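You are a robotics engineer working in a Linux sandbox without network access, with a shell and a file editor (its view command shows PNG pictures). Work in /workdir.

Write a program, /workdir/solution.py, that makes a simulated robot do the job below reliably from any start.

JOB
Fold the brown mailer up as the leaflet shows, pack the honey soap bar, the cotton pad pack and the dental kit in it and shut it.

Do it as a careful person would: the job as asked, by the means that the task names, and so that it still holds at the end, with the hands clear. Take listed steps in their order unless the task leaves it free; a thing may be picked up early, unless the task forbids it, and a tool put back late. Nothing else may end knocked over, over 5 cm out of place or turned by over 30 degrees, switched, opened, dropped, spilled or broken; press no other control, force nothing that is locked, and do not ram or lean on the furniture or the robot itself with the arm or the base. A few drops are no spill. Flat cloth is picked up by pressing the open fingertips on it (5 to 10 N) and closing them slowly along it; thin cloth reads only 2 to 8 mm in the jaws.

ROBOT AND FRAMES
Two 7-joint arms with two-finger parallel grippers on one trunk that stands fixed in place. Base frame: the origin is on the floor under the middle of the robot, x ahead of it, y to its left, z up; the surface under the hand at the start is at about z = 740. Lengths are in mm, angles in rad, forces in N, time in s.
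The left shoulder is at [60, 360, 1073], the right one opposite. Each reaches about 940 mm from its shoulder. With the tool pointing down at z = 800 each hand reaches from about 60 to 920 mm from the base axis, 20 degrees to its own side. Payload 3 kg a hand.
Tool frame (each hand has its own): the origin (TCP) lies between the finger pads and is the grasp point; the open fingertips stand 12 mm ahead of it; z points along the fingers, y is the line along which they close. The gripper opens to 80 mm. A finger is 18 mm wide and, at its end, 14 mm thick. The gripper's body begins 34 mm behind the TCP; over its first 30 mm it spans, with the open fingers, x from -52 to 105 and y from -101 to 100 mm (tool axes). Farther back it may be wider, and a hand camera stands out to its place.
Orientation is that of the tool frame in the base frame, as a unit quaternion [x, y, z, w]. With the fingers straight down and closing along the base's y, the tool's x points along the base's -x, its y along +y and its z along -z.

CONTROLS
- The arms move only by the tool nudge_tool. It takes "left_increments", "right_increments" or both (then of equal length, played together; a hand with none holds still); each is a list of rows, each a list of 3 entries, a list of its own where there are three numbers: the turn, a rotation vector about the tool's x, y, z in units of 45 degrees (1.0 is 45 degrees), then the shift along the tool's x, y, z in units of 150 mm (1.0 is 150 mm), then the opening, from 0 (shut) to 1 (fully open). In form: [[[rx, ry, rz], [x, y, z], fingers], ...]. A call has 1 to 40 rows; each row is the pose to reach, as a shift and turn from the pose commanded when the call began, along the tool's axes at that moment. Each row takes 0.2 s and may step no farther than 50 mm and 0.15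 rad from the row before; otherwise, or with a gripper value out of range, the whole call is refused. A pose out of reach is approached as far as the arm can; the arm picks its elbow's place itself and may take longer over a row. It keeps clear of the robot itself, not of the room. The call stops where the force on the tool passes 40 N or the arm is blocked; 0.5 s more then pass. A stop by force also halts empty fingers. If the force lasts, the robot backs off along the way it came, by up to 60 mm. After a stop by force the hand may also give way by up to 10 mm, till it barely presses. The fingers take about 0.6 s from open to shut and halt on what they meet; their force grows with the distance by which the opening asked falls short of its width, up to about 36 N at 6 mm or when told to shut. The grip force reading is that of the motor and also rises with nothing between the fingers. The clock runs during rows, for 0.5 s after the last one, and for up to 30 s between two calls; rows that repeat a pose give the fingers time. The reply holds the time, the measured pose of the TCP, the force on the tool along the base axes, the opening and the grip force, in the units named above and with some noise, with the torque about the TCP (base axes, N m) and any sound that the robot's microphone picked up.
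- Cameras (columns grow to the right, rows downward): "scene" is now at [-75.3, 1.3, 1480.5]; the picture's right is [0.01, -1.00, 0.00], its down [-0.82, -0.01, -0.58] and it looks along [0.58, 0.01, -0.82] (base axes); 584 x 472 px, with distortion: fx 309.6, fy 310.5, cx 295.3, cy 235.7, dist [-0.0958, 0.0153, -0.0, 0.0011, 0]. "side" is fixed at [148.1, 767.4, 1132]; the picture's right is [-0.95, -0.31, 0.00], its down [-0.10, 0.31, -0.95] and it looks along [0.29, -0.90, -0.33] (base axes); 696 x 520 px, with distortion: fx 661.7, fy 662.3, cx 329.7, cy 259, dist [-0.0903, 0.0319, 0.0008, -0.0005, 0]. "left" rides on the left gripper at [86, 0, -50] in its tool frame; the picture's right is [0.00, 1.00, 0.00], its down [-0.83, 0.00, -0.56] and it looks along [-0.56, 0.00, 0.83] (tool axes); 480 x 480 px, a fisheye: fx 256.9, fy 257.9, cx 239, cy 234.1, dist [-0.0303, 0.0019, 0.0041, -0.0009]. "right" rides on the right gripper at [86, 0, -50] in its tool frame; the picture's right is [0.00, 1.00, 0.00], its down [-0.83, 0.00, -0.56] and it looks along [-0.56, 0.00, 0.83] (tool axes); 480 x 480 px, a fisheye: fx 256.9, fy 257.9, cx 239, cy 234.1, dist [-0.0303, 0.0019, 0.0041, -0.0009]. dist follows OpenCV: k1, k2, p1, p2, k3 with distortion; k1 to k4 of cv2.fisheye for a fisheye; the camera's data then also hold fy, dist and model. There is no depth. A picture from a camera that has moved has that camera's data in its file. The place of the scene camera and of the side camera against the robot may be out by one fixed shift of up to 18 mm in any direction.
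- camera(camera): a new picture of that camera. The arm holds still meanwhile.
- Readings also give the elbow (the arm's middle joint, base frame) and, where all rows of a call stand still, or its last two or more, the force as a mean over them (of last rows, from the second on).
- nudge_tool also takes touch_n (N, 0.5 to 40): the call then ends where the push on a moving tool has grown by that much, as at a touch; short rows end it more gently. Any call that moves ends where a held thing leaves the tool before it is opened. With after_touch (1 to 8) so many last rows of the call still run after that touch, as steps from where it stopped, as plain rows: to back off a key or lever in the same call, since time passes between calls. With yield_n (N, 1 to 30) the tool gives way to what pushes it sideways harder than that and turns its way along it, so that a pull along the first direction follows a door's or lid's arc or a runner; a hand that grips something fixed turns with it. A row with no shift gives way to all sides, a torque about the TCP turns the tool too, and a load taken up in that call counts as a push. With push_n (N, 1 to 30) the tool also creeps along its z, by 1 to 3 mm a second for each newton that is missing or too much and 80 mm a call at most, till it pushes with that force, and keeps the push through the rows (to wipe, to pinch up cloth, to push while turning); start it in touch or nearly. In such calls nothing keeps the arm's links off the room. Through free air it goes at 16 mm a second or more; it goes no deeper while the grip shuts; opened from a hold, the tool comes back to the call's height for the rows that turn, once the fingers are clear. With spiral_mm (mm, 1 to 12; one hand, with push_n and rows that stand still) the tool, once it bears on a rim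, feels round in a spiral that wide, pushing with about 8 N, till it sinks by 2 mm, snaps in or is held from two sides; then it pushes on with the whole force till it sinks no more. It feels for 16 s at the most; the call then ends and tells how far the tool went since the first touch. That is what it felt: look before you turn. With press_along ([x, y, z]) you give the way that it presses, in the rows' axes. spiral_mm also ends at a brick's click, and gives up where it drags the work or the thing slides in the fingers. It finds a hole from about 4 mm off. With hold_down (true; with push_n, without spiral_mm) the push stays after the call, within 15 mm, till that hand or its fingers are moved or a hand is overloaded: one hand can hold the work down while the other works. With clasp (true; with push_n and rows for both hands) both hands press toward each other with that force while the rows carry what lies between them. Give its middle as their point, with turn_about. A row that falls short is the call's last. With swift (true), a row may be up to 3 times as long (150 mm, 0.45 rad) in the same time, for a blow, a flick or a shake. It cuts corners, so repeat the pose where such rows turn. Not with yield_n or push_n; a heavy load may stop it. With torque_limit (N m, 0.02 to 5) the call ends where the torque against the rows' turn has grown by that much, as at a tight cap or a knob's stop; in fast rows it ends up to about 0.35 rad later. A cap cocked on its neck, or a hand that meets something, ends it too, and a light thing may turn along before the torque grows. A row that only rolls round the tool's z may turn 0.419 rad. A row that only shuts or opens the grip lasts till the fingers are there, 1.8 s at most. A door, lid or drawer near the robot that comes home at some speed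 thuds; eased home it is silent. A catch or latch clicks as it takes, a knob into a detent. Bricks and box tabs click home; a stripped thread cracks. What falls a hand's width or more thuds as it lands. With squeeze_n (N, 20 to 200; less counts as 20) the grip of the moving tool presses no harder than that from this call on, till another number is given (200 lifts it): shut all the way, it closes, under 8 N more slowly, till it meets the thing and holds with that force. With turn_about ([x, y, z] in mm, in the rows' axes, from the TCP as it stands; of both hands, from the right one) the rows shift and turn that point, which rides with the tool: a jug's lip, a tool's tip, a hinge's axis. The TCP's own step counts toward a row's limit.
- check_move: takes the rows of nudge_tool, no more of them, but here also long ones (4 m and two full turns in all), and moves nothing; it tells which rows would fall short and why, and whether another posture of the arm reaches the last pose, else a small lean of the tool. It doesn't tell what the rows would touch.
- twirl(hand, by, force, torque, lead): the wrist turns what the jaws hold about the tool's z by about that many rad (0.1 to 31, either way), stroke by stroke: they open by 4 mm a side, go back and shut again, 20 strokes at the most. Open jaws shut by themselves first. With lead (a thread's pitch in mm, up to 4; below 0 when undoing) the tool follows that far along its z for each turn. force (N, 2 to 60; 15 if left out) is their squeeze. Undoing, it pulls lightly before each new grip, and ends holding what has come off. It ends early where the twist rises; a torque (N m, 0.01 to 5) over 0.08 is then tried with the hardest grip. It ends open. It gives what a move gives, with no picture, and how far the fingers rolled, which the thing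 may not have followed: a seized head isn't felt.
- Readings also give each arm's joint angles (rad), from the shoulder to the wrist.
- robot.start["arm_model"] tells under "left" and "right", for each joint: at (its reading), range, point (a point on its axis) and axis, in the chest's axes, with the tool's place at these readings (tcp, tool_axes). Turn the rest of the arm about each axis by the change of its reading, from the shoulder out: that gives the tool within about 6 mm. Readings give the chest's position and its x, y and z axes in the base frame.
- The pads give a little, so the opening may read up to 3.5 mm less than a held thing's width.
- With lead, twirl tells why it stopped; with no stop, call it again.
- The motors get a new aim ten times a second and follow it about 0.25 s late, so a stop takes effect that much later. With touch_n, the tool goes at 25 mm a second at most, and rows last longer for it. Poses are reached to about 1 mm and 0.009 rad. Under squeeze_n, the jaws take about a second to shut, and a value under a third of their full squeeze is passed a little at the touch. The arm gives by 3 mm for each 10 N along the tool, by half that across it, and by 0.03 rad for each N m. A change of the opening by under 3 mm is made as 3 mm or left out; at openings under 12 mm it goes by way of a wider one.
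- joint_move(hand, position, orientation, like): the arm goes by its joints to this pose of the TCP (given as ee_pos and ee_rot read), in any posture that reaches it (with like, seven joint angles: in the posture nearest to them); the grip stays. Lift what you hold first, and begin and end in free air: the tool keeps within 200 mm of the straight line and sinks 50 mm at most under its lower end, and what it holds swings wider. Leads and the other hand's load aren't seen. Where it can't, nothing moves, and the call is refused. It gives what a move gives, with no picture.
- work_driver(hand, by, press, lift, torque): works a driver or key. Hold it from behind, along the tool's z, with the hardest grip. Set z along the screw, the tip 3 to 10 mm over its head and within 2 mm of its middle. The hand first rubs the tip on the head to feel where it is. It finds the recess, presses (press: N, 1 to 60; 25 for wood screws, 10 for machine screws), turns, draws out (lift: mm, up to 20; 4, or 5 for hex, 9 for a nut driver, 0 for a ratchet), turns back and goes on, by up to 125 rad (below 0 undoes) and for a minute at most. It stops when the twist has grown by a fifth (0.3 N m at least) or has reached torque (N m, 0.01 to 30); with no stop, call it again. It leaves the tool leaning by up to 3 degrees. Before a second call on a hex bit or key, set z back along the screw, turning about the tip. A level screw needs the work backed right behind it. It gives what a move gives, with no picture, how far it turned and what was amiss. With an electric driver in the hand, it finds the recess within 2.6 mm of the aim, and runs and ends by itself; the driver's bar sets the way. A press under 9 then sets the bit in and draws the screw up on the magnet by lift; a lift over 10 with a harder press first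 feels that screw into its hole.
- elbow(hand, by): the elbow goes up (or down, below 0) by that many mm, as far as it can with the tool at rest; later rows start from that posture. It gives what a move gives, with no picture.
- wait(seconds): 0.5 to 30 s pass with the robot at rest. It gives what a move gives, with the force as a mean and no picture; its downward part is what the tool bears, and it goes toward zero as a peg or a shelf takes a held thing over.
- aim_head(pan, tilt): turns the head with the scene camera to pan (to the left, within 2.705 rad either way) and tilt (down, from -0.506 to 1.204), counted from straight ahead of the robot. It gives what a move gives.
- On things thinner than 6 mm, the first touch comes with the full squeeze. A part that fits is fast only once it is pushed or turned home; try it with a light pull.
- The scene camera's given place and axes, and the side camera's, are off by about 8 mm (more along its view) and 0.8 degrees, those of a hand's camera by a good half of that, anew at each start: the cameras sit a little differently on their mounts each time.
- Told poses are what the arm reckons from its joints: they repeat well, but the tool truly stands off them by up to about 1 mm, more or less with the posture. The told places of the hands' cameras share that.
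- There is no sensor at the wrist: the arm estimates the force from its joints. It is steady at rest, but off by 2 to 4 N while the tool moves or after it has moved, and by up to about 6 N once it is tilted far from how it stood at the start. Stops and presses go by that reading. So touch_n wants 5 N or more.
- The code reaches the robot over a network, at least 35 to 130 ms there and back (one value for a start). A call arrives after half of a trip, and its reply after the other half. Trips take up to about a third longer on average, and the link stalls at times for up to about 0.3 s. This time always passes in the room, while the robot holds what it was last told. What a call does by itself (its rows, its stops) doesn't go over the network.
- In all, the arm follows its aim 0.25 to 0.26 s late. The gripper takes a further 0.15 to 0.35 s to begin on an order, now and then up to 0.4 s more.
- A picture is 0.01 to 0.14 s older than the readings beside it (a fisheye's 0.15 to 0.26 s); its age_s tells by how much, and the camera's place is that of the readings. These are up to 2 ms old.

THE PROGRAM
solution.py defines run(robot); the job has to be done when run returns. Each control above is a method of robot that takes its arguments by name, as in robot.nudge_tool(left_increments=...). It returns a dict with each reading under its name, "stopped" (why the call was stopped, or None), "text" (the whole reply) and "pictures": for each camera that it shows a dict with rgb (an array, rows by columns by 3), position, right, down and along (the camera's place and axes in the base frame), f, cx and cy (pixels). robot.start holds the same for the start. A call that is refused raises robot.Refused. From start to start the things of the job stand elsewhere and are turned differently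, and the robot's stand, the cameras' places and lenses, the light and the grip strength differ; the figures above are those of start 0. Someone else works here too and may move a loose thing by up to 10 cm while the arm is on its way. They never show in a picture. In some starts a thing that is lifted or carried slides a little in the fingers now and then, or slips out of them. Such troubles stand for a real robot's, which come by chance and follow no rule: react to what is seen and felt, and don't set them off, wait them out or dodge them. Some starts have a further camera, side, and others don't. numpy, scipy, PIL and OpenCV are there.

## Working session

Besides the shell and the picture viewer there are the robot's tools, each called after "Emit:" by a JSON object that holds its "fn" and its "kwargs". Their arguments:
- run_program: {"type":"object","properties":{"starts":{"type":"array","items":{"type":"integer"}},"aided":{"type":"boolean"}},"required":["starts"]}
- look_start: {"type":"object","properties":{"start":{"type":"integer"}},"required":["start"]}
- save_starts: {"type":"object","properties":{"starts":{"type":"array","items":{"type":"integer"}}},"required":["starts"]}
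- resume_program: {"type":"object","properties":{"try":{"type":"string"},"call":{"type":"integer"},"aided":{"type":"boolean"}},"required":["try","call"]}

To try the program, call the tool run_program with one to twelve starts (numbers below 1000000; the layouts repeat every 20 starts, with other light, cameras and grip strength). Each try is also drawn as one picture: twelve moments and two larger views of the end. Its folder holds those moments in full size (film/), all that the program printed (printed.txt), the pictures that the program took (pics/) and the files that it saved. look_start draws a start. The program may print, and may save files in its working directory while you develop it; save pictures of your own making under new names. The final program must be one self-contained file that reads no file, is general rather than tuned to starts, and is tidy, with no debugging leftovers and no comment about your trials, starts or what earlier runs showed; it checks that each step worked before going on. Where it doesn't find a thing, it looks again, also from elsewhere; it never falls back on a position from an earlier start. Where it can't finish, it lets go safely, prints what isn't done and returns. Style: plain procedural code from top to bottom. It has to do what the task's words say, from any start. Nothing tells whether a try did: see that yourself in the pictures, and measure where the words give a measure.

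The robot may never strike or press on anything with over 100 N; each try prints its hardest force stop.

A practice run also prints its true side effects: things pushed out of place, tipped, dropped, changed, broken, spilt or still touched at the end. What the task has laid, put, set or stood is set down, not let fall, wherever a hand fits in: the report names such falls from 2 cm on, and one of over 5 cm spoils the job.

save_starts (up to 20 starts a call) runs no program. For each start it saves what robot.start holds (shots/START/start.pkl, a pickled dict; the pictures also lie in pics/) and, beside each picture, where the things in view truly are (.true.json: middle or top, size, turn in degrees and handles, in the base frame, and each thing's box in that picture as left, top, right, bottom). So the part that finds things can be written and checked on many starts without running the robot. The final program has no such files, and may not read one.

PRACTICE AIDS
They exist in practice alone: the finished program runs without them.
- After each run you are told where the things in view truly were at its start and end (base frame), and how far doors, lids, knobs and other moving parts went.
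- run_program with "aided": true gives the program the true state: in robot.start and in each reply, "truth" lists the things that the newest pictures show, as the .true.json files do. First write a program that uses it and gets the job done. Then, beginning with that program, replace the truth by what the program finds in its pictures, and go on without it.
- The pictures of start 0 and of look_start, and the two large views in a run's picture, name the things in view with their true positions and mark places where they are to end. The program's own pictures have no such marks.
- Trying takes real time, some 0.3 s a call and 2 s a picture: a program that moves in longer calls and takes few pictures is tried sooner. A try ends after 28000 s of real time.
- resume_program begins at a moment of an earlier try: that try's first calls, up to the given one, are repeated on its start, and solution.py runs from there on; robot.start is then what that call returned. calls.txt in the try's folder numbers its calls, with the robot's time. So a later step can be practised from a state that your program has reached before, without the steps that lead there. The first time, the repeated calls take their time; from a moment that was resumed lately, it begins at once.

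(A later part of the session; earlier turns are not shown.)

```bash
cd /workdir; cat dev/src/a_geometry.py dev/src/b_motion.py dev/src/c0_camera.py
```

```text
"""Fold the brown mailer, pack the three goods in it and shut it.

Lengths are in mm and angles in degrees. Most poses are given in the mailer's frame: the origin lies
on the table under the middle of its floor, X points to its right, Y to the lid and Z up.
"""
from functools import partial

import cv2
import numpy as np
from scipy.spatial.transform import Rotation

X, Y, Z = np.eye(3)
HANDS = ('left', 'right')
SIDE = {'left': -1, 'right': 1}
OTHER = {'left': 'right', 'right': 'left'}
SHOULDER = {'left': np.array([60., 360.]), 'right': np.array([60., -360.])}
SHOULDER_HEIGHT = 1073.
WRIST_MIDDLE = {'left': 82., 'right': 255.}     # the camera's bearing in the middle of the wrist's range

# What is known at present: the last reading, the poses asked for, the mailer's place and folds.
S = {}


class Stopped(Exception):
    """A move ended early, or a check in the course of a step failed."""


class Unfinished(Exception):
    """A step did not succeed in the tries that it is given."""


# ---------------------------------------------------------------- geometry

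HALF = 1.5                                      # half the card's thickness
WALL_Y, SIDE_X, WALL_HEIGHT = 57.5, 98.3, 65.
LID_LENGTH, TUCK_LENGTH = 111.6, 58.5
LID_HINGE = np.array([0, WALL_Y, WALL_HEIGHT + HALF])
SOAP, PADS, KIT = 'honey soap bar', 'cotton pad pack', 'dental kit'
GOODS = {SOAP: (66., 44., 18.), PADS: (58., 46., 17.), KIT: (105., 28., 17.)}
MAP_STEP = 5.
MAP_X, MAP_Y = np.arange(150, 1150, MAP_STEP), np.arange(-800, 700, MAP_STEP)


def mirrored(half):
    return half + [(-x, y) for x, y in half[::-1]]


def blank_panels():
    """Each panel of the flat mailer: the panel that it hangs on, a point of that crease, the way away from
    the crease, and its corners."""
    panels = {'floor': (None, (0, 0), (0, 1), mirrored([(SIDE_X, -WALL_Y), (SIDE_X, WALL_Y)])),
              'front': ('floor', (0, -WALL_Y), (0, -1), mirrored([(95, -122.5), (95, -WALL_Y)])),
              'back': ('floor', (0, WALL_Y), (0, 1), mirrored([(95, WALL_Y), (95, 122.4)])),
              'lid': ('back', (0, 122.4), (0, 1), mirrored([(87, 122.4), (87, 234)])),
              'tuck': ('lid', (0, 234), (0, 1), mirrored([(81, 234), (81, 275), (75, 287), (63, 292.5)]))}
    ear = [(95, 60), (148, 60), (148, 103), (123, 120), (95, 121)]
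    for hand, s in SIDE.items():
        for name, parent, corners in (
                ('front ear', 'front', [(x, -y) for x, y in ear]), ('back ear', 'back', ear),
                ('wall', 'floor', [(SIDE_X, -58), (163.3, -58), (163.3, 58), (SIDE_X, 58)]),
                ('top', hand + ' wall', [(163.3, -56), (170.1, -56), (170.1, 56), (163.3, 56)]),
                ('inner', hand + ' top', [(170.1, -54), (232, -51), (232, 51), (170.1, 54)]),
                ('wing', 'lid', [(87, 125), (106, 131), (123, 141), (135, 156), (141, 173), (141, 207), (87, 227)])):
            panels[f'{hand} {name}'] = parent, (s * corners[0][0], 0), (s, 0), [(s * x, y) for x, y in corners]
    return panels


PANELS = blank_panels()


def turned_by(vector):
    return cv2.Rodrigues(np.radians(np.asarray(vector, float)))[0]


def rx(angle):
    return turned_by(angle * X)


def ry(angle):
    return turned_by(angle * Y)


def rz(angle):
    return turned_by(angle * Z)


def cos_sin(angle):
    return np.cos(np.radians(angle)), np.sin(np.radians(angle))


def wrap(angle, middle=0., period=360.):
    return (angle - middle + period / 2) % period - period / 2 + middle


def axes_from(z, x):
    """Tool axes with the fingers along z and the camera toward x."""
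    z = np.asarray(z, float) / np.linalg.norm(z)
    x = x - z * (x @ z)
    x = x / np.linalg.norm(x)
    return np.column_stack([x, np.cross(z, x), z])


def leaning(toward, lean=0.):
    """Fingers down, the camera on the side `toward` and the hand leaning that way."""
    return turned_by(np.cross(Z, toward) * lean) @ axes_from(-Z, toward)


def outward(hand, swivel=0., lean=0., roll=0.):
    """Fingers down and the camera on the hand's own side, swivelled to the front; roll leans the hand inward."""
    s = SIDE[hand]
    return leaning(rz(-s * swivel) @ (s * X), lean) @ rx(s * roll)


def between(keys, parts):
    """Evenly spaced values from each key to the next, without the first key."""
    keys = np.array(keys, float)
    return [a + (b - a) * k / parts for a, b in zip(keys, keys[1:]) for k in range(1, parts + 1)]


def lid_edge(lid):
    """The middle of the crease between lid and tuck flap; the lid stands upright at 0 and is shut at 90."""
    return LID_HINGE + LID_LENGTH * (rx(lid) @ Z)


# ---------------------------------------------------------------- moving the hands

TIPS = (0, 0, 12)                               # between the fingertips, in the tool's frame
FLANK = (-9, 0, 12)                             # the fingertips' edge that faces away from the camera
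PALM = -34

# Joint angles with the elbow up and with the elbow out. With it out, a hand can lean toward the robot
# without passing the pose in which forearm and hand are in line and the wrist flips.
POSTURES = {'left': ((0.6, 0., 0., 2.3, 0., 0.9, -0.45), (-0.8, 0.95, 1.7, 2.2, -0.95, 1.3, 0.2)),
            'right': ((0., -0.3, 0., 2.55, 0., 0.9, -1.3), (1.25, -1.1, -1.2, 2.45, -1., 1.45, -0.6))}


def measured(hand):
    reading = S['reading']
    return np.array(reading[hand + '_ee_pos'], float), Rotation.from_quat(reading[hand + '_ee_rot']).as_matrix()


def width(hand):
    return S['reading'][hand + '_gripper_width']


def mailer_frame(place=None):
    x, y, yaw = S['place'] if place is None else place
    return np.array([x, y, S['table']]), rz(yaw)


def at(point, axes, opening, spot=TIPS):
    """The pose that puts a spot of the tool on a point given in the mailer's frame."""
    origin, turn = mailer_frame()
    return origin + turn @ (np.asarray(point, float) - axes @ np.asarray(spot, float)), turn @ axes, opening


def shifted(hand, by, opening=None):
    """The pose last asked for, shifted along the mailer's axes."""
    position, axes, grip = S['aim'][hand]
    return position + mailer_frame()[1] @ np.asarray(by, float), axes, grip if opening is None else opening


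def give(hand):
    """How far the hand is pushed off its aim, along the mailer's axes."""
    return mailer_frame()[1].T @ (measured(hand)[0] - S['aim'][hand][0])


def off_aim(hand):
    (position, axes), aim = measured(hand), S['aim'][hand]
    return max(np.linalg.norm(position - aim[0]), 150 * Rotation.from_matrix(axes.T @ aim[1]).magnitude())


def swing_and_bearing(hand, axes):
    """Axes as a lean from the vertical and a bearing within the wrist's range, in radians."""
    pivot = np.cross(-Z, axes[:, 2])
    size = np.linalg.norm(pivot)
    swing = pivot / max(size, 1e-9) * np.arctan2(size, -axes[2, 2])
    camera = Rotation.from_rotvec(-swing).apply(axes[:, 0])
    bearing = wrap(np.degrees(np.arctan2(camera[1], camera[0])), WRIST_MIDDLE[hand])
    return np.array([swing[0], swing[1], np.radians(bearing)])


def rows_through(ways, step):
    """Short rows through the poses of one or both hands, slowing down toward the end."""
    now = {hand: S['aim'][hand] for hand in ways}
    rows = {hand: [] for hand in ways}
    count = max(len(way) for way in ways.values())
    for index in range(count):
        goal = {hand: way[min(index, len(way) - 1)] for hand, way in ways.items()}
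        start = {hand: swing_and_bearing(hand, now[hand][1]) for hand in ways}
        turn = {hand: swing_and_bearing(hand, goal[hand][1]) - start[hand] for hand in ways}
        distance = max(np.linalg.norm(goal[hand][0] - now[hand][0]) for hand in ways)
        angle = max(np.linalg.norm(turn[hand][:2]) + abs(turn[hand][2]) for hand in ways)
        parts = max(1, int(np.ceil(max(distance / step, angle / 0.14) - 1e-6)))
        shares = [k / parts for k in range(1, parts + 1)]
        if index == count - 1 and max(distance, 200 * angle) / parts > 12:
            shares = shares[:-1] + [1 - rest / parts for rest in (0.45, 0.17, 0.04, 0)]
        for hand in ways:
            position, _, opening = now[hand]
            for share in shares:
                swing = start[hand] + share * turn[hand]
                axes = Rotation.from_rotvec([*swing[:2], 0]).as_matrix() @ leaning(rz(np.degrees(swing[2])) @ X)
                rows[hand].append((position + share * (goal[hand][0] - position), axes,
                                   opening + share * (goal[hand][2] - opening)))
            now[hand] = rows[hand][-1]
    return rows


def increments(hand, rows):
    position, axes, _ = S['aim'][hand]
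    return [[(Rotation.from_matrix(axes.T @ turned).as_rotvec() / (np.pi / 4)).tolist(),
             (axes.T @ (moved - position) / 150).tolist(), float(np.clip(opening / 80, 0, 1))]
            for moved, turned, opening in rows]


def note(reading):
    S['reading'] = reading
    S['clicks'] += sum(line.count('click') for line in reading['text'].split('\n') if line.startswith('heard'))
    return reading


def move(ways, step=45., **options):
    """Take each hand named in `ways` through its poses. Returns whether an asked-for touch ended the move."""
    rows = rows_through({hand: way if isinstance(way, list) else [way] for hand, way in ways.items()}, step)
    done, total, resumed = 0, len(next(iter(rows.values()))), 0
    while done < total:
        part = {hand: rows[hand][done:done + 40] for hand in rows}
        reading = note(S['robot'].nudge_tool(
            **{hand + '_increments': increments(hand, part[hand]) for hand in part}, **options))
        S['aim'].update({hand: part[hand][-1] for hand in part})
        why = reading['stopped'] or ''
        missed = {hand: off_aim(hand) for hand in part}
        if not why and 'out of reach' in reading['text'] and max(missed.values()) > 12:
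            why = 'a pose is out of reach'
        for hand in HANDS:
            if why or f'{hand} hand out of reach' in reading['text']:
                S['aim'][hand] = (*measured(hand), S['aim'][hand][2])
        if not why:
            done += 40
        elif 'touch_n' in options and 'as much as' in why:
            return True
        elif 'left the tool' in why and not S['carrying'] and resumed < 6:
            # Card that slides between the fingertips while it is folded is reported as lost.
            hand, resumed = next(iter(part)), resumed + 1
            done += int(np.argmin([np.linalg.norm(row[0] - measured(hand)[0]) for row in part[hand]]))
        else:
            raise Stopped(why)
    return False


def set_fingers(hand, opening, rows=4, **options):
    move({hand: [shifted(hand, (0, 0, 0), opening)] * rows}, **options)


def wait(seconds):
    note(S['robot'].wait(seconds=seconds))


def touch_down(hand, reach):
    if not move({hand: shifted(hand, (0, 0, -reach))}, step=0.7, touch_n=5):
        raise Stopped('nothing is under the fingers')


def hold_down(hand, push, sideways=(0, 0)):
    """Press the card under the fingertips onto the table, without dragging it."""
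    touch_down(hand, 14)
    move({hand: [shifted(hand, (0, 0, -push / 3.2))] * 3}, step=3)
    felt = mailer_frame()[1].T @ np.array(S['reading'][hand + '_wrist_force'])
    move({hand: [shifted(hand, (felt - (*sideways, push)) / (4, 4, 2.6))] * 3}, step=3)


def parked(hand):
    """Above and beside the mailer, where the hand's camera sees it and no flap reaches."""
    origin, _ = mailer_frame()
    s = SIDE[hand]
    return origin + (-30, -s * 240, 282), leaning(rz(-s * 110) @ X), 80.


def park(*hands):
    move({hand: parked(hand) for hand in hands or HANDS})


def settle(hand, elbow_out):
    """Park the hand with its arm in a known posture, which also undoes a flipped wrist."""
    like, joints = np.array(POSTURES[hand][elbow_out]), np.array(S['reading'][hand + '_joint angles'])
    position, axes, _ = parked(hand)
    if np.abs(joints - like)[[1, 4, 5]].max() < 0.55:
        return
    try:
        note(S['robot'].joint_move(hand=hand, position=position.tolist(), like=like.tolist(),
                                   orientation=Rotation.from_matrix(axes).as_quat().tolist()))
    except S['robot'].Refused:
        return
    S['aim'][hand] = (*measured(hand), S['aim'][hand][2])


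def withdraw():
    """After a stop: let go of what is held and draw both hands back and up."""
    S['carrying'] = False
    for stage in range(3):
        for hand in HANDS:
            position, axes, _ = S['aim'][hand]
            if stage == 0:
                way = [(position, axes, min(80., width(hand) + 24))] * 4
            elif stage == 1:
                way = (position - 70 * axes[:, 2], axes, S['aim'][hand][2])
            else:
                way = (np.array([*position[:2], max(position[2], S['table'] + 270)]), axes, S['aim'][hand][2])
            try:
                move({hand: way}, step=15)
            except Stopped:
                continue


# ---------------------------------------------------------------- pictures

def shoot(camera):
    """A picture, with its tint (log red over green, log blue over green) and its log brightness."""
    view = dict(S['robot'].camera(camera=camera)['pictures'][camera], name=camera)
    red, green, blue = np.moveaxis(np.log(cv2.GaussianBlur(view['rgb'].astype(np.float32), (0, 0), 0.7) + 4), 2, 0)
    view['tint'] = np.dstack([red - green, blue - green, green])
    view['told axes'] = np.column_stack([view['right'], view['down'], view['along']])
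    view['hands'] = [(*measured(hand), width(hand)) for hand in HANDS]
    return view


def camera_pose(view):
    """The camera's place and axes, corrected for how it really sits on its mount."""
    error = S['mount'][view['name']]
    return view['position'] + view['told axes'] @ error[:3], view['told axes'] @ turned_by(error[3:])


def project(view, points):
    position, axes = camera_pose(view)
    x, y, z = np.moveaxis((points - position) @ axes, -1, 0)
    k = view['dist']
    if view['model'] == 'fisheye':
        radius = np.hypot(x, y) + 1e-9
        angle = np.minimum(np.arctan2(radius, z), 1.5)
        scale = angle * np.polyval([k[3], k[2], k[1], k[0], 1], angle ** 2) / radius
        u, v = x * scale, y * scale
    else:
        a, b = np.clip(x / np.maximum(z, 1), -1.5, 1.5), np.clip(y / np.maximum(z, 1), -1.5, 1.5)
        square = a * a + b * b
        scale = np.polyval([k[4], k[1], k[0], 1], square)
        u = a * scale + 2 * k[2] * a * b + k[3] * (square + 2 * a * a)
        v = b * scale + k[2] * (square + 2 * b * b) + 2 * k[3] * a * b
    return np.stack([view['cx'] + view['f'] * u, view['cy'] + view['fy'] * v], -1)


def sample(image, pixels):
    """The image's values at these pixels, and NaN outside it."""
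    flat = pixels.reshape(-1, 2).astype(np.float32)
    padded = np.resize(flat, (len(flat) // 1000 + 1, 1000, 2))
    values = cv2.remap(image, padded, None, cv2.INTER_LINEAR, borderValue=(np.nan,) * 4)
    return values.reshape(-1, *image.shape[2:])[:len(flat)].reshape(*pixels.shape[:-1], *image.shape[2:])


def commonest(tints):
    """The tint that most of these share."""
    tints = tints[np.isfinite(tints[:, 0])]
    middle = np.median(tints, axis=0)
    for radius in (0.12, 0.08, 0.06, 0.06):
        weights = np.exp(-np.sum((tints - middle)[:, :2] ** 2, axis=1) / radius ** 2) + 1e-12
        middle = np.average(tints, axis=0, weights=weights)
    return middle


def map_points(height=0.):
    return np.dstack([*np.meshgrid(MAP_X, MAP_Y, indexing='ij'), np.full((len(MAP_X), len(MAP_Y)), S['table'] + height)])
```

```bash
cd /workdir; cat dev/src/d_plan.py; sed -n 1,260p dev/src/e_steps.py
```

```text
# ---------------------------------------------------------------- room on the table

def filled(*parts):
    """Points that cover rectangles of the mailer's frame, each given as (half width, front, back)."""
    return np.array([(x, y) for half, front, back in parts for x in np.linspace(-half, half, int(half / 12) + 2)
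                     for y in np.linspace(front, back, int((back - front) / 24) + 2)])


FLAT_OUTLINE = filled((235, -58, 58), (148, -122, 207), (81, 207, 292))
WALLED_OUTLINE = filled((235, -58, 58), (148, -80, 207), (81, 207, 292))
OPEN_OUTLINE = filled((235, -58, 58), (148, -80, 170))
BOX_OUTLINE = filled((102, -60, 60), (90, 60, 110))

# For each stage of the work: the best place, how far from the table's edge the mailer's middle has to be,
# what has to be free round it, and where the left wrist gets farthest from its shoulder.
STAGES = {'swing': ((455, -165), 35, WALLED_OUTLINE, (-141, 201, 312)),
          'sides': ((490, -165), 95, OPEN_OUTLINE, (-141, 100, 240)),
          'packing': ((445, -130), 85, filled((215, -60, 60), (170, 60, 230)), (35, 20, 250)),
          'lid': ((445, -115), 85, BOX_OUTLINE, (34, 130, 385))}


def signed_distance(mask):
    inner, outer = (cv2.distanceTransform(np.uint8(m), cv2.DIST_L2, 5) for m in (mask, ~mask))
    return (inner - outer) * MAP_STEP


def map_table(view):
    """Find the table's top and all that stands on it but the mailer."""
    points = map_points()
    tint = sample(view['tint'], project(view, points))
    glaring = tint[..., 2] > np.log(248)
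    tint = tint - commonest(tint[(abs(points[..., 0] - 650) < 250) & (abs(points[..., 1]) < 550)])
    tint = cv2.GaussianBlur(np.nan_to_num(tint, nan=1.), (0, 0), 0.8)
    bare = (abs(tint[..., 0]) < 0.09) & (abs(tint[..., 1]) < 0.12) & (abs(tint[..., 2] + 0.25) < 0.6) & ~glaring
    count, labels, stats, _ = cv2.connectedComponentsWithStats(
        cv2.morphologyEx(np.uint8(bare), cv2.MORPH_OPEN, np.ones((5, 5))))
    large = np.isin(labels, [k for k in range(1, count) if stats[k, cv2.CC_STAT_AREA] > 0.2 * stats[1:, cv2.CC_STAT_AREA].max()])
    top = np.zeros(bare.shape, np.uint8)
    cv2.fillConvexPoly(top, cv2.convexHull(cv2.findNonZero(np.uint8(large))), 1)
    S['inside'] = signed_distance(top > 0)
    mailer = np.zeros(bare.shape, np.uint8)
    mailer[cells(spread(S['place'][None], FLAT_OUTLINE)[0])] = 1
    card = (signed_distance(mailer == 0) < 35) & (tint[..., 1] < 0.2)
    things = ~bare & ~card & (S['inside'] > 12)
    S['clear'] = signed_distance(cv2.morphologyEx(np.uint8(things), cv2.MORPH_OPEN, np.ones((3, 3))) == 0)


def spread(places, points):
    """Where points of the mailer's frame lie on the table, for each of these places."""
    (c, s), (x, y) = cos_sin(places[:, 2:]), np.asarray(points, float)[:, :2].T
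    return np.dstack([places[:, :1] + c * x - s * y, places[:, 1:2] + s * x + c * y])


def cells(points):
    return tuple(np.clip(np.rint((points[..., k] - axis[0]) / MAP_STEP).astype(int), 0, len(axis) - 1)
                 for k, axis in enumerate((MAP_X, MAP_Y)))


def shortfall(kind, places, points, margin):
    """By how much the points fail to lie `margin` inside the table's edge, or clear of other things."""
    return np.maximum(margin - S[kind][cells(spread(places, points))].min(axis=1), 0)


def place_costs(stage):
    """Places for the mailer, the last being where it is now, and how badly each suits this stage."""
    ideal, from_edge, outline, wrist = STAGES[stage]
    places = np.array([(x, y, yaw) for x in range(380, 601, 10) for y in range(-360, -59, 10)
                       for yaw in (-96, -91, -86, -81, -76)], float)
    places = np.vstack([places, [*S['place'][:2], wrap(S['place'][2], -90)]])
    reach = np.hypot(np.linalg.norm(spread(places, [wrist])[:, 0] - SHOULDER['left'], axis=1),
                     S['table'] + wrist[2] - SHOULDER_HEIGHT)
    cost = (np.linalg.norm(places[:, :2] - ideal, axis=1) / 8 + abs(places[:, 2] + 86) / 2
            + np.maximum(reach - 735, 0) + np.maximum(ideal[0] - 30 - places[:, 0], 0) / 2
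            + shortfall('inside', places, [(0, 0)], from_edge)
            + shortfall('clear', places, outline, 20) * (0.2 if stage == 'packing' else 1)
            + shortfall('clear', places, BOX_OUTLINE, 20))
    return places, cost


def best_place(stage):
    places, cost = place_costs(stage)
    return places[-1 if cost[-1] < cost.min() + 3 else np.argmin(cost)]


def well_placed(stage):
    _, cost = place_costs(stage)
    return cost[-1] < cost.min() + 12


def route(start, goal, outline):
    """Places from start to goal, by way of the detour that keeps the mailer clear of other things."""
    goal = np.array([*goal[:2], start[2] + wrap(goal[2] - start[2])])
    parts = int(np.clip(abs(goal[2] - start[2]) / 8, 4, 12))
    best = None
    for x in range(-120, 121, 30):
        for y in range(-120, 121, 30):
            for share in (0.5, 0.1, 0.9):
                halfway = np.array([*(start[:2] + goal[:2]) / 2 + (x, y), start[2] + share * (goal[2] - start[2])])
                way = np.array(between([start, halfway, goal], parts))
                cost = (np.hypot(x, y) / 30 + abs(share - 0.5) + shortfall('clear', way, outline, 12).mean() * 2
                        + shortfall('inside', way, [(0, 0)], 35).max())
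                if best is None or cost < best[0]:
                    best = cost, way
    return best[1]


# ---------------------------------------------------------------- holding the mailer by its front wall

def wall_grip(hand, along=70., lean=20., side=None):
    return {'hand': hand, 'along': along, 'lean': lean, 'side': side or SIDE[hand]}


def pinch(grip, fold=90., opening=0., up=46., about=(0, 0, 0), turn=np.eye(3), shift=(0, 0, 0)):
    """The pose of a pinch on the front wall, with the whole mailer turned about a point and shifted."""
    (c, s), (upright, aslant) = cos_sin(fold), cos_sin(grip['lean'])
    along_wall, out = np.array([0, -c, s]), grip['side'] * X
    point = grip['along'] * out + (0, -WALL_Y, HALF) + up * along_wall
    axes = axes_from(-upright * along_wall - aslant * out, out)
    return at(about + turn @ (point - about) + shift, turn @ axes, opening, (0, 0, 0))


def grasp_fold():
    return float(np.clip(S['fold']['front'] + 9, 78, 90))


def take_wall(grip):
    hand, fold = grip['hand'], grasp_fold()
    above = pinch(grip, fold, 56, up=115)
    move({hand: [(above[0] + 60 * Z, *above[1:]), above, pinch(grip, fold, 56)]})
    move({hand: [pinch(grip, fold)] * 4}, squeeze_n=200)
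    if not 1.5 < width(hand) < 6:
        raise Stopped('the front wall is not between the fingers')
    move({hand: [pinch(grip, angle) for angle in between([fold, 90], 3)]})


def press_wall(grip, depth, fold=90.):
    move({grip['hand']: [pinch(grip, fold, shift=(0, 0, -depth))] * 3})


def release_wall(grip):
    fold = grasp_fold()
    move({grip['hand']: [pinch(grip, angle) for angle in between([90, fold], 2)]
          + [pinch(grip, fold, opening) for opening in (20, 40, 56, 56, 56)] + [pinch(grip, fold, 56, up=125)]})


def drag(grip, goal, outline):
    """Slide the mailer by its front wall to a new place, round whatever stands in the way."""
    way = []
    for place in route(S['place'], goal, outline):
        S['place'] = place
        way.append(pinch(grip))
    move({grip['hand']: way}, step=15)


def move_mailer(stage, trial):
    grip = wall_grip('left', 40, 10)
    take_wall(grip)
    drag(grip, best_place(stage), OPEN_OUTLINE if stage == 'sides' else BOX_OUTLINE)
    release_wall(grip)


# ---------------------------------------------------------------- front and back wall

def folding_hand():
    return 'right' if -45 < wrap(S['place'][2]) < 100 else 'left'


def slide_needed():
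    """The least shift of the flat mailer that brings its thumb notch within reach and onto the table."""
    shifts = np.array([(x, y, 0.) for x in range(-100, 101, 10) for y in range(-100, 101, 10)])
    places = S['place'] + shifts
    notch, camera = np.moveaxis(spread(places, [(0, -135), (0, -250)]), 1, 0)
    reach = np.linalg.norm(notch - SHOULDER[folding_hand()], axis=1)
    elbow_room = np.linalg.norm(camera - SHOULDER[OTHER[folding_hand()]], axis=1)
    cost = (np.linalg.norm(shifts, axis=1) / 10 + np.maximum(reach - 750, 0) / 2 + np.maximum(130 - elbow_room, 0) / 2
            + shortfall('inside', places, [(-60, -115), (60, -115)], 0)
            + shortfall('inside', places, [(0, 55)], 70) + shortfall('clear', places, FLAT_OUTLINE, 3))
    return shifts[np.argmin(cost)]


def slide_flat(trial):
    """Press on the flat mailer and stroke it along; it follows the fingertips about half way."""
    shift = slide_needed()
    hand = min(HANDS, key=lambda h: np.linalg.norm(S['place'][:2] - SHOULDER[h]))
    axes = mailer_frame()[1].T @ parked(hand)[1]
    stroke = mailer_frame()[1].T @ shift * min(2., 90 / np.linalg.norm(shift))
    start = np.array([0, 50, 0]) - stroke / 4
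    move({hand: [at(start + 90 * Z, axes, 80), at(start + 10 * Z, axes, 80)]})
    touch_down(hand, 12)
    move({hand: shifted(hand, stroke)}, step=2.5, push_n=6)
    S['aim'][hand] = (*measured(hand), 80.)
    move({hand: shifted(hand, 60 * Z)}, step=8)


def pry_front_wall(hand, across, first):
    """Push the shut fingers into the thumb notch and lift the wall's edge by friction."""
    upright, radius = leaning(-Y), WALL_HEIGHT + 3

    def on_edge(angle):
        point = rx(-angle) @ (0, -radius, 0.7 - HALF) + (across, -WALL_Y, HALF)
        return at(point, upright, 0, FLANK)

    move({hand: on_edge(first)}, step=3)
    radius -= 6
    for _ in range(5):
        move({hand: [on_edge(first)] * 3}, step=1.2)
        missing = 3.5 + give(hand)[1]
        if missing < 0.4:
            break
        radius -= min(1.2 * missing, 2.5)
    move({hand: [on_edge(angle) for angle in between([first, first + 12], 3)]}, step=2)
    move({hand: [on_edge(angle) for angle in between([first + 12, 56], 18)]}, step=5)


def fold_front_wall(trial):
    folder = folding_hand()
    holder = OTHER[folder]
    upright, across, first = leaning(-Y), (2., 4., 0., 3.)[trial], S['fold']['front']

    def behind_wall(angle, gap=0.):
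        axes = leaning(-Y, np.interp(angle, (75, 118), (10, 25)))
        edge = rx(-angle) @ (0, -WALL_HEIGHT, -HALF) + (0, -WALL_Y, HALF)
        past = axes[:, 2] if angle < 65 else rx(-angle) @ Y
        return at(edge + 10 * past - gap * Y, axes, 0, FLANK)

    if first < 15:
        move({folder: [at((0, -45, 120), upright, 0), at((0, -45, 9), upright, 0)]})
        touch_down(folder, 14)
        position, axes = measured(folder)
        S['table'] = (position + axes @ TIPS)[2] - 2 * HALF - 0.4
        move({folder: [at((0, -45, 12), upright, 0), at((across, -110, 30), upright, 0),
                       at((across, -139, 28), upright, 0), at((across, -139, 12), upright, 0)]}, step=20)
    brace = leaning(rz(-np.clip(wrap(S['place'][2]) + 75, 0, 25) * (holder == 'right')) @ Y, 30)
    move({holder: [at((0, 27, 150), brace, 70), at((0, 27, 14), brace, 70)]})
    hold_down(holder, 18, (0, 3))
    if first < 15:
        pry_front_wall(folder, across, max(first, 0))
        first = 22
        move({folder: [shifted(folder, (0, -28, 0)), behind_wall(first, 8)]})
    else:
        move({folder: [at((0, -135, 100), leaning(-Y, 10), 0), behind_wall(first, 12)]})
    move({folder: [behind_wall(angle) for angle in between([first, 122], 20)]})
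    wait(8)
    move({folder: [behind_wall(angle) for angle in range(120, 55, -10)]
          + [behind_wall(55, 12), at((0, -115, 95), leaning(-Y, 8), 0)]})
    move({holder: [shifted(holder, (0, 20, 130)), parked(holder)]})


def turn_mailer(trial):
    """Bring a mailer that lies far round into the working place."""
    goal = best_place('swing')
    turn = wrap(goal[2] - S['place'][2])

    def strain(grip):
        bearing = wrap(S['place'][2] + (90 - 90 * grip['side']), WRIST_MIDDLE[grip['hand']])
        twist = max(abs(bearing + share * turn - WRIST_MIDDLE[grip['hand']]) for share in (0, 1))
        return np.linalg.norm(pinch(grip)[0][:2] - SHOULDER[grip['hand']]) + 20 * max(twist - 125, 0)

    grip = min((wall_grip(hand, 30, 0, side) for hand in HANDS for side in (-1, 1)), key=strain)
    move({OTHER[grip['hand']]: shifted(OTHER[grip['hand']], (0, 0, 60))})
    take_wall(grip)
    drag(grip, goal, WALLED_OUTLINE)
    release_wall(grip)


def fold_back_wall(trial):
    """Hold the back wall on the table and swing the floor over it, which creases the wall past upright."""
    grip, brace = wall_grip('left'), ry(14) @ leaning(Y, 26)
    hinge = np.array([0, WALL_Y, HALF])

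    def swung(angle, squeeze):
        return pinch(grip, max(90, angle - 38) - angle, about=hinge, turn=rx(-angle), shift=squeeze * rx(-angle) @ Y)

    take_wall(grip)
    drag(grip, best_place('swing'), WALLED_OUTLINE)
    move({'right': [at((120, 108, 150), brace, 0), at((65, 108, 40), brace, 0), at((65, 108, 16), brace, 0)]})
    hold_down('right', 20)
    try:
        move({'left': [swung(angle, np.clip((angle - 60) / 15, 0, 2)) for angle in range(3, 109, 3)]})
        move({'right': [shifted('right', (0, 5, 12)), shifted('right', (20, 25, 30)),
                        at((290, 150, 80), leaning(Y, 20), 0)]})
        move({'left': [swung(angle, 2) for angle in between([108, 141], 12)]})
        wait(10)
    finally:
        reached = min(range(0, 142, 3), key=lambda a: np.linalg.norm(swung(a, 0)[0] - measured('left')[0]))
        move({'left': [swung(angle, -2 * (70 < angle < 110)) for angle in between([reached, 0], 30)]})
    # The swing has bent the front wall outward, so it is creased once more.
    move({'left': [pinch(grip, angle) for angle in between([90, 118], 8)], 'right': shifted('right', (0, 0, 20))})
    wait(8)
    move({'left': [pinch(grip, angle) for angle in between([118, 90], 5)]})
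    move({'right': at((330, 60, 220), outward('right', 0), 80)})
    drag(grip, best_place('sides'), OPEN_OUTLINE)
    release_wall(grip)


# ---------------------------------------------------------------- ears and side walls

def inner_finger(hand, x, y, z, lean=0., opening=80., roll=0., depth=7.):
    """Fingers that close across the mailer, with the tip of the one nearer its middle at this point."""
    s = SIDE[hand]
    return at((s * x, y, z), outward(hand, 90, lean, roll), opening, (0, s * (opening / 2 + depth), 12))


def fold_front_ear(hand):
    move({hand: [inner_finger(hand, 160, -90, 130), inner_finger(hand, 134, -85, 32)]})
    move({hand: [inner_finger(hand, x, y, 32) for x, y in ((134, -45), (125, -30), (105, -28), (75, -28), (65, -30))]},
         step=10)
    wait(5)
    move({hand: [inner_finger(hand, 90, -28, 32), inner_finger(hand, 135, -28, 32), inner_finger(hand, 180, 0, 110)]},
         step=20)


def start_back_ear(hand):
    """Turn the ear forward between the fingers, under the lid's wing; a mere push would bring the wall along."""
    s, tilt = SIDE[hand], rx(90 - S['fold']['back']).T

    def on_ear(angle, opening=None, gap=0., back=0.):
        opening = opening or np.interp(angle, (15, 60), (50, 14))
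        turn = tilt @ rz(-s * angle)
        point = (s * 95, WALL_Y, HALF) + turn @ (s * 40, HALF + gap, 42)
        return at(point, turn @ outward(hand, 0, 37), opening, (0, -s * opening / 2, back))

    first = S['fold'][hand + ' back ear']
    outside = on_ear(first, 70, 10, 50)
    move({hand: [(outside[0] + mailer_frame()[1] @ (s * 60, -20, 50), *outside[1:]), outside, on_ear(first, 70, 10)]},
         step=30)
    move({hand: [on_ear(first, 60, 5)] + [on_ear(angle) for angle in between([first, 88], 20)]})
    wait(3)
    move({hand: [on_ear(angle, 14 + (88 - angle)) for angle in between([88, 52], 6)]
          + [on_ear(52, 50, 10), on_ear(52, 50, 10, 70)]}, step=20)


def fold_back_ear(hand):
    wall = WALL_Y - 5 + 48 / np.tan(np.radians(S['fold']['back']))
    if S['fold'][hand + ' back ear'] < 35:
        start_back_ear(hand)
    move({hand: [inner_finger(hand, 182, wall - 10, 95, 22), inner_finger(hand, 168, wall - 4, 36, 22)]})
    sweep = ((146, 5), (135, 16), (120, 29), (100, 34), (75, 31), (60, 25))
    move({hand: [inner_finger(hand, x, wall - ahead, 36, 22) for x, ahead in sweep]}, step=10)
    wait(7)
    move({hand: [inner_finger(hand, 90, wall - 35, 36, 22), inner_finger(hand, 135, wall - 35, 36, 22),
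                 inner_finger(hand, 180, 10, 110, 10)]}, step=20)


def ears_folded(hand):
    return min(S['fold'][f'{hand} {end} ear'] for end in ('front', 'back')) > 72


def fold_ears(hand, trial):
    grip = wall_grip(OTHER[hand])
    take_wall(grip)
    press_wall(grip, 6)
    if S['fold'][hand + ' front ear'] <= 72:
        fold_front_ear(hand)
    if S['fold'][hand + ' back ear'] <= 72:
        fold_back_ear(hand)
    release_wall(grip)


def crease_side(hand, trial):
    """Roll the mailer onto its side flap, which then stands off the table."""
    grip, s = wall_grip(hand, 60, -10), SIDE[hand]

    def rolled(angle):
```

```bash
cd /workdir; sed -n 260,504p dev/src/e_steps.py; cat dev/src/f_packing.py dev/src/g_main.py
```

```text
    def rolled(angle):
        return pinch(grip, about=np.array([s * SIDE_X, 0, HALF]), turn=ry(s * angle),
                     shift=(0, 0, -2 * np.clip((angle - 30) / 20, 0, 1)))

    take_wall(grip)
    move({hand: [rolled(angle) for angle in between([0, 60], 20)]})
    wait(5)
    move({hand: [rolled(angle) for angle in between([60, 0], 12)]})
    release_wall(grip)


def clamp_ears(hand):
    """Draw the back wall upright with the palm on its ear, then pinch the tips of both ears together."""
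    s, axes = SIDE[hand], outward(hand, 90)

    def on_ear(back, lift, opening=40.):
        point = rx(back) @ (0, 54.2, 40.5) + (s * 100, WALL_Y - 17, HALF + lift)
        return at(point, axes, opening, (0, 0, PALM))

    first = np.interp(S['fold']['back'], (40, 76, 86), (36, 72, 90))
    move({hand: [at((s * 200, -10, 130), axes, 40), on_ear(first, 60), on_ear(first, 6)]})
    move({hand: [on_ear(first, -3.5)] * 2}, step=2)
    move({hand: [on_ear(back, -3.5) for back in between([first, 91], 10)]}, step=3)
    move({hand: [on_ear(90, -5, 0)] * 5}, squeeze_n=200)
    if not 1.5 < width(hand) < 9:
        raise Stopped('the ears are not between the fingers')


def release_ears(hand):
    s = SIDE[hand]
    move({hand: [shifted(hand, (0, 0, 5), opening) for opening in (15, 30, 40, 40, 40)]
          + [shifted(hand, (0, 0, 20), 40), shifted(hand, (s * 50, 0, 85), 40)]})


def roll_side(hand):
    """Lift the side flap by its edge and fold it over the ears with the back of a finger."""
    curled = S['fold'][hand + ' top'] + S['fold'][hand + ' inner'] > 50
    length = WALL_HEIGHT + 4 if curled else 134

    def finger(x, z, opening=80., roll=-15.):
        return inner_finger(hand, x, -8, z, 0, opening, roll, 13)

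    def under_edge(angle, gap=0.):
        c, s = cos_sin(angle)
        share = 1 if curled else np.clip((angle - 30) / 30, 0, 1)
        below = 10 if curled else 12 + max(angle - 30, 0) / 4
        return finger(SIDE_X + length * c + gap, HALF + length * s - below, 50 + 30 * share, -8 - 7 * share)

    first = min(S['fold'][hand + ' wall'], 60)
    move({hand: [finger(270, 170, 50, -8), under_edge(first, 25), under_edge(first, 3)]})
    if move({hand: [under_edge(angle) for angle in between([first, 88], 9)]}, step=10, touch_n=14):
        raise Stopped('the side flap has caught on something')
    if width(OTHER[hand]) < 1.5:
        raise Stopped('the mailer has slipped out of the other hand')
    over = ((100, 68), (92, 76), (72, 78), (58, 70)) if curled else ((80, 102), (66, 95), (56, 84))
    move({hand: [finger(x, z) for x, z in (*over, (56, 30))]}, step=5)
    move({hand: [finger(62, 28, 60), finger(68, 27, 40), finger(70, 27, 28), finger(70, 27, 28)]}, step=4)


def lock_side(hand, forward):
    """Close on the double wall till its tabs stand over their slots, and press on its top till they click.

    Forward of the middle, the hand passes the other one while that holds the ears opposite.
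    """
    def astride(z, opening, roll=0.):
        return at((SIDE[hand] * 95, -8 - 20 * forward, z + 2.5 * forward), outward(hand, 90, 8 * forward, roll), opening)

    clicks = S['clicks']
    move({hand: [astride(25, 28, -15), astride(25, 24)]}, step=4)
    for _ in range(7):
        move({hand: [astride(25, 0)] * 5}, squeeze_n=200)
        if width(hand) < 12:
            break
        # The pad grips the inner wall's edge; opening a little lets it slide down.
        move({hand: [astride(25, width(hand) + 5)] * 3})
    for squeeze in (20, 20, 200) * 3:
        move({hand: [astride(25, 14)] * 4})
        move({hand: [astride(25, 0)] * 7}, squeeze_n=squeeze)
        move({hand: [astride(18, 0)] * 3 + [astride(15, 0)] * 3 + [astride(22, 0)] * 2}, step=1.5)
        move({hand: [astride(23, 13)] * 4})
        move({hand: [astride(16, 13)] * 3 + [astride(25, 13)]}, step=2)
        if S['clicks'] > clicks:
            S['locked'].add(hand)
            break
    move({hand: [astride(25, 14)] + [astride(26, 48)] * 3 + [astride(45, 48, -10), astride(110, 48, -10)]})


def side_locked(hand):
    return hand in S['locked'] and S['fold'][hand + ' wall'] > 84


def fold_side(hand, trial):
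    holder = OTHER[hand]
    if holder in S['locked']:
        grip = wall_grip(holder, 60)
        take_wall(grip)
        press_wall(grip, 6, 89)
        roll_side(hand)
        release_wall(grip)
        park(holder)
        lock_side(hand, forward=False)
    else:
        grip = wall_grip(hand, 70, 15)
        take_wall(grip)
        press_wall(grip, 3, 91)
        clamp_ears(holder)
        release_wall(grip)
        roll_side(hand)
        lock_side(hand, forward=True)
        release_ears(holder)


# ---------------------------------------------------------------- lid, wings and tuck flap

def tuck_pinch(hand, across, lid, tilt, opening, up=33., lean=0.):
    """A pinch on the tuck flap, which then points `tilt` forward from the vertical."""
    point = lid_edge(lid) + across * X + up * (rx(tilt) @ Z)
    return at(point, rx(tilt) @ outward(hand, 0, lean), opening, (0, 0, 0))


def take_tuck(hand, across, lid, tilt, lean=0.):
    move({hand: [tuck_pinch(hand, across + 50 * SIDE[hand], lid, tilt, 70, 120, lean),
                 tuck_pinch(hand, across, lid, tilt, 70, 90, lean), tuck_pinch(hand, across, lid, tilt, 70, lean=lean)]})
    set_fingers(hand, 0, 5, squeeze_n=200)
    if not 1.5 < width(hand) < 6:
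        raise Stopped('the tuck flap is not between the fingers')


def release_tuck(hand):
    position, axes, _ = S['aim'][hand]
    move({hand: [(position, axes, opening) for opening in (30, 70, 70, 70)] + [(position - 75 * axes[:, 2], axes, 70)]})


def bend_lid_back(trial):
    """Bend the lid back, out of the way of the packing hand; that also creases the tuck flap."""
    grip = wall_grip('left', 60)
    lid, tilt = S['fold']['lid'], S['fold']['lid'] + S['fold']['tuck']
    take_wall(grip)
    drag(grip, best_place('packing'), BOX_OUTLINE)
    press_wall(grip, 5, 89)
    take_tuck('right', 45, lid, tilt)
    move({'right': [tuck_pinch('right', 45, *key, 0) for key in between([(lid, tilt), (-76, 16)], 20)]})
    wait(8)
    move({'right': [tuck_pinch('right', 45, *key, 0) for key in between([(-76, 16), (-43, 10)], 7)]})
    release_tuck('right')
    release_wall(grip)


def fold_wing(hand, trial):
    """One hand holds the lid by its tuck flap, the other sweeps the wing round with a finger."""
    holder, s, lid = OTHER[hand], SIDE[hand], S['fold']['lid']

    def finger(x, y, swivel=0., z=128.):
        point = LID_HINGE + rx(lid) @ ((s * x, y, z) - LID_HINGE)
        return at(point, rx(lid) @ outward(hand, swivel, 78), 80, (0, -s * 40, 12))

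    sweep = [(125, 58), (120, 40), (107, 24), (89, 14, 3), (68, 13, 6), (55, 24, 6), (53, 27.5 + 3 * trial, 6)]
    take_tuck(holder, s * 52, lid, -4, 5)
    move({hand: [finger(260, 60, 0, 240), finger(200, 85), finger(127, 80)]})
    move({hand: [finger(*key) for key in sweep]}, step=6)
    wait(8)
    move({hand: [finger(*key) for key in sweep[-2:2:-1]] + [finger(130, 5), finger(230, 5)]}, step=15)
    release_tuck(holder)
    move({hand: finger(270, 30, 0, 230), holder: shifted(holder, (-s * 90, 0, 20))})


def raise_lid(trial):
    """Crease the tuck flap with the palm and bring the lid forward, while the left hand stops the box."""
    lid, tuck = S['fold']['lid'], S['fold']['tuck']
    ceiling = lid_edge(0)[2] + 3

    def stop(y, z):
        return at((0, y, z), outward('left', 90, 38), 70, FLANK)

    def palm(point, ahead, tilt):
        """The palm on a point that lies `ahead` of the rear finger."""
        return at(point, rx(tilt) @ outward('right'), 80, (0, ahead - 40, PALM))

    def cupped(angle):
        if angle < 0:
            return palm(lid_edge(angle) + 3 * Z, HALF, min(0, (angle + 10) / 5))
        behind = (ceiling - 46 - LID_HINGE[2]) * np.tan(np.radians(angle))
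        return palm((0, WALL_Y - behind, ceiling), HALF, 0)

    tip = lid_edge(lid) + TUCK_LENGTH * (rx(lid + tuck) @ Z)
    flat = lid_edge(-30) + TUCK_LENGTH * (rx(86) @ Z)
    move({'right': [palm(tip + 70 * Z, 60, -15), palm(tip + 10 * Z, 60, -15)],
          'left': [stop(-150, 150), stop(-100, 50), stop(-61, 45)]})
    move({'right': [palm(tip + share * (flat - tip) + HALF * Z, 60, 11 * share - 15) for share in (0.2, 0.5, 0.8, 1)]},
         step=4)
    wait(8)
    move({'right': [cupped(angle) for angle in between([-30, 26], 20)]}, step=6)
    wait(8)
    move({'right': [cupped(angle) for angle in between([26, 0], 6)]}, step=8)
    move({'right': [shifted('right', (0, 4, 12)), shifted('right', (0, 8, 90))],
          'left': [stop(-100, 50), stop(-160, 140)]}, step=15)


def shut_lid(trial):
    """Hold lid and tuck flap as a V between the fingertips and swing them in till the flap is behind the wall.

    The hold is deep and the flap is creased once more in it, since its spring would push the light box away.
    """
    lid, tuck = S['fold']['lid'], S['fold']['tuck']

    def on_tuck(lid, tuck, tilt, opening, gap=0.):
        point = lid_edge(lid) + rx(lid + tuck) @ (0, HALF + gap, 44)
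        return at(point, rx(tilt) @ outward('right'), opening, (0, opening / 2, 12))

    def on_lid(lid, tilt, opening):
        point = LID_HINGE + rx(lid) @ (0, HALF, LID_LENGTH - 56)
        return at(point, rx(tilt) @ outward('right'), opening, (0, -opening / 2, 12))

    def vee(lid, tuck):
        _, y, z = (0, HALF, -56) - rx(tuck) @ (0, HALF, 44)
        return lid, tuck, lid + np.degrees(np.arctan2(z, y)), np.hypot(y, z)

    def swing(*keys, **options):
        return move({'right': [on_tuck(*key) for key in between(keys, 5)]}, **options)

    tilt, start = min(lid + tuck - 104, -22), lid + 6
    move({'right': [on_tuck(lid, tuck, -10, 80, 80), on_tuck(lid, tuck, tilt, 80, 40), on_tuck(lid, tuck, tilt, 80, 6)]})
    swing((lid, tuck, tilt, 80), (start + 3, max(tuck, 90), start - 42, 80), step=6)
    swing((start + 3, max(tuck, 90), start - 42, 80), (*vee(start, 108)[:3], 74), step=6)
    swing((*vee(start, 108)[:3], 74), vee(start, 112), step=6)
    for crease in (122, 134, 146):
        swing(vee(start, 112), vee(start, crease), step=6)
        wait(5)
        swing(vee(start, crease), vee(30, 119), step=8)
        swing(vee(30, 119), vee(52, 119), step=8)
        if not swing(vee(52, 119), vee(62, 119), step=4, touch_n=7):
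            break
        swing(vee(54, 119), vee(30, 116), vee(start, 112), step=8)
    for keys in ([(62, *vee(62, 119)[2:]), (65, 14, 60)], [(65, 14, 60), (68, 10, 70), (70, 8, 80)]):
        move({'right': [on_lid(*key) for key in between(keys, 3)]}, step=4)
    move({'right': [on_lid(angle, 8, 80) for angle in between([70, 88], 9)]}, step=2, touch_n=14)
    move({'right': [shifted('right', (0, 0, 12)), shifted('right', (0, 0, 90))]}, step=10)


def press_lid(trial):
    axes = outward('right', 90)
    move({'right': [at((0, -42, 160), axes, 60), at((0, -42, lid_edge(S['fold']['lid'])[2] + 10), axes, 60)]})
    move({'right': at((0, -42, LID_HINGE[2] - 5 - 3 * trial), axes, 60)}, step=1.5, touch_n=12 + 6 * trial)
    wait(8)
    move({'right': [shifted('right', (0, 0, 12)), shifted('right', (0, 0, 90))]}, step=10)


# ---------------------------------------------------------------- packing

def packed(name):
    origin, turn = mailer_frame()
    x, y, z = turn.T @ (S['goods'][name][:3] - origin)
    return abs(x) < 80 and abs(y) < 50 and z < 45


def pick_pose(name, opening, above=0.):
    """The kit is taken across its width near one end, the other two across their length."""
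    *centre, yaw = S['goods'][name]
    bearing, offset, lean = (yaw, 38, 17) if name == KIT else (yaw + 90, 14, 3)
    toward = rz(wrap(bearing, 45 if name == KIT else 130, 180)) @ X
    axes = leaning(toward, lean)
    return centre + offset * toward + (above + 1.5) * Z - axes @ TIPS, axes, opening


def drop_pose(name, opening, above=0.):
    """The hand's body does not fit into the box, so it is rolled to reach deeper."""
    if name == KIT:
        return at((-38, -13, 40.5 + above), rz(-2.3) @ rx(8) @ outward('left'), opening)
    s = -1 if name == SOAP else 1
    return at((34 * s + 1, 18, 25 + above), outward('left', 90, 3, -10 * s), opening)


def pack(name, trial):
    size = GOODS[name][name == KIT]
    move({'left': pick_pose(name, 80, 110), 'right': shifted('right', (40, 0, 0))})
    look_at_good(name)
    move({'left': [pick_pose(name, 80, 40), pick_pose(name, min(size + 24, 80), 14)]})
    if move({'left': pick_pose(name, min(size + 24, 80))}, step=3, touch_n=8):
        raise Stopped('the fingers landed on something')
    set_fingers('left', 0, 7, squeeze_n=20)
    if abs(width('left') - size) > 6:
        raise Stopped('it is not between the fingers')
    S['carrying'] = True
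    over_box = drop_pose(name, 0, 90)
    beside_box = (over_box[0] + mailer_frame()[1] @ (-200, -30, 0), *over_box[1:])
    move({'left': [pick_pose(name, 0, 20), pick_pose(name, 0, 120), beside_box, over_box]}, step=30)
    move({'left': drop_pose(name, 0, 15)}, step=15)
    move({'left': drop_pose(name, 0)}, step=2, touch_n=6)
    S['carrying'] = False
    set_fingers('left', size + 6, 5)
    move({'left': [drop_pose(name, size + 6, 30), drop_pose(name, size + 6, 110)]}, step=15)


# ---------------------------------------------------------------- the job

def attempt(what, action, done, elbows_out=(), stage=None, tries=3):
    """Repeat an action till the pictures show that it has worked."""
    for trial in range(tries + 1):
        if done():
            return
        if trial == tries:
            raise Unfinished(what)
        if stage:
            attempt('move the mailer', partial(move_mailer, stage), partial(well_placed, stage), elbows_out)
        try:
            for hand in HANDS:
                settle(hand, hand in elbows_out)
            action(trial)
            park()
        except Stopped as why:
            print(f'{what}: {why}')
            withdraw()
            for hand in HANDS:
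                settle(hand, hand in elbows_out)
        look(what)


def fold_box():
    fold = S['fold']
    attempt('slide the mailer within reach', slide_flat, lambda: np.linalg.norm(slide_needed()) < 15, tries=2)
    attempt('fold up the front wall', fold_front_wall, lambda: fold['front'] > 55, tries=4)
    attempt('turn the mailer', turn_mailer, lambda: abs(wrap(S['place'][2] + 90)) < 40)
    attempt('fold up the back wall', fold_back_wall, lambda: fold['back'] > 56, HANDS)
    for hand in ('right', 'left'):
        attempt(f'fold in the {hand} ears', partial(fold_ears, hand), partial(ears_folded, hand), HANDS, 'sides')
    for hand in ('right', 'left'):
        attempt(f'crease the {hand} side', partial(crease_side, hand), lambda: fold[hand + ' wall'] > 20, HANDS, 'sides')
        attempt(f'lock the {hand} side', partial(fold_side, hand), partial(side_locked, hand), HANDS, 'sides')


def pack_goods():
    attempt('bend the lid back', bend_lid_back, lambda: S['fold']['lid'] < -28, HANDS)
    for name in GOODS:
        attempt(f'pack the {name}', partial(pack, name), partial(packed, name), ['right'], tries=5)


def shut_box():
    fold = S['fold']
    for hand in ('right', 'left'):
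        attempt(f'fold the {hand} wing', partial(fold_wing, hand), lambda: fold[hand + ' wing'] > 86, (), 'lid')
    attempt('raise the lid', raise_lid, lambda: fold['lid'] > -18 and fold['tuck'] > 45, ['right'])
    attempt('put the tuck flap in', shut_lid, lambda: fold['lid'] > 70 and fold['tuck'] > 80, ['right'])
    attempt('press the lid home', press_lid, lambda: fold['lid'] > 87.5, ['right'])


def run(robot):
    S.update(robot=robot, reading=robot.start, clicks=0, carrying=False, locked=set(), table=740., goods={},
             fold=dict.fromkeys(PANELS, 0.), mount={camera: np.zeros(6) for camera in ('scene', *HANDS)})
    S['aim'] = {hand: (*measured(hand), width(hand)) for hand in HANDS}
    try:
        survey()
        fold_box()
        pack_goods()
        shut_box()
        print('The mailer is folded, packed and shut.')
    except (Stopped, Unfinished) as what:
        withdraw()
        print(f'Not done: {what}, and the steps after it.')
```

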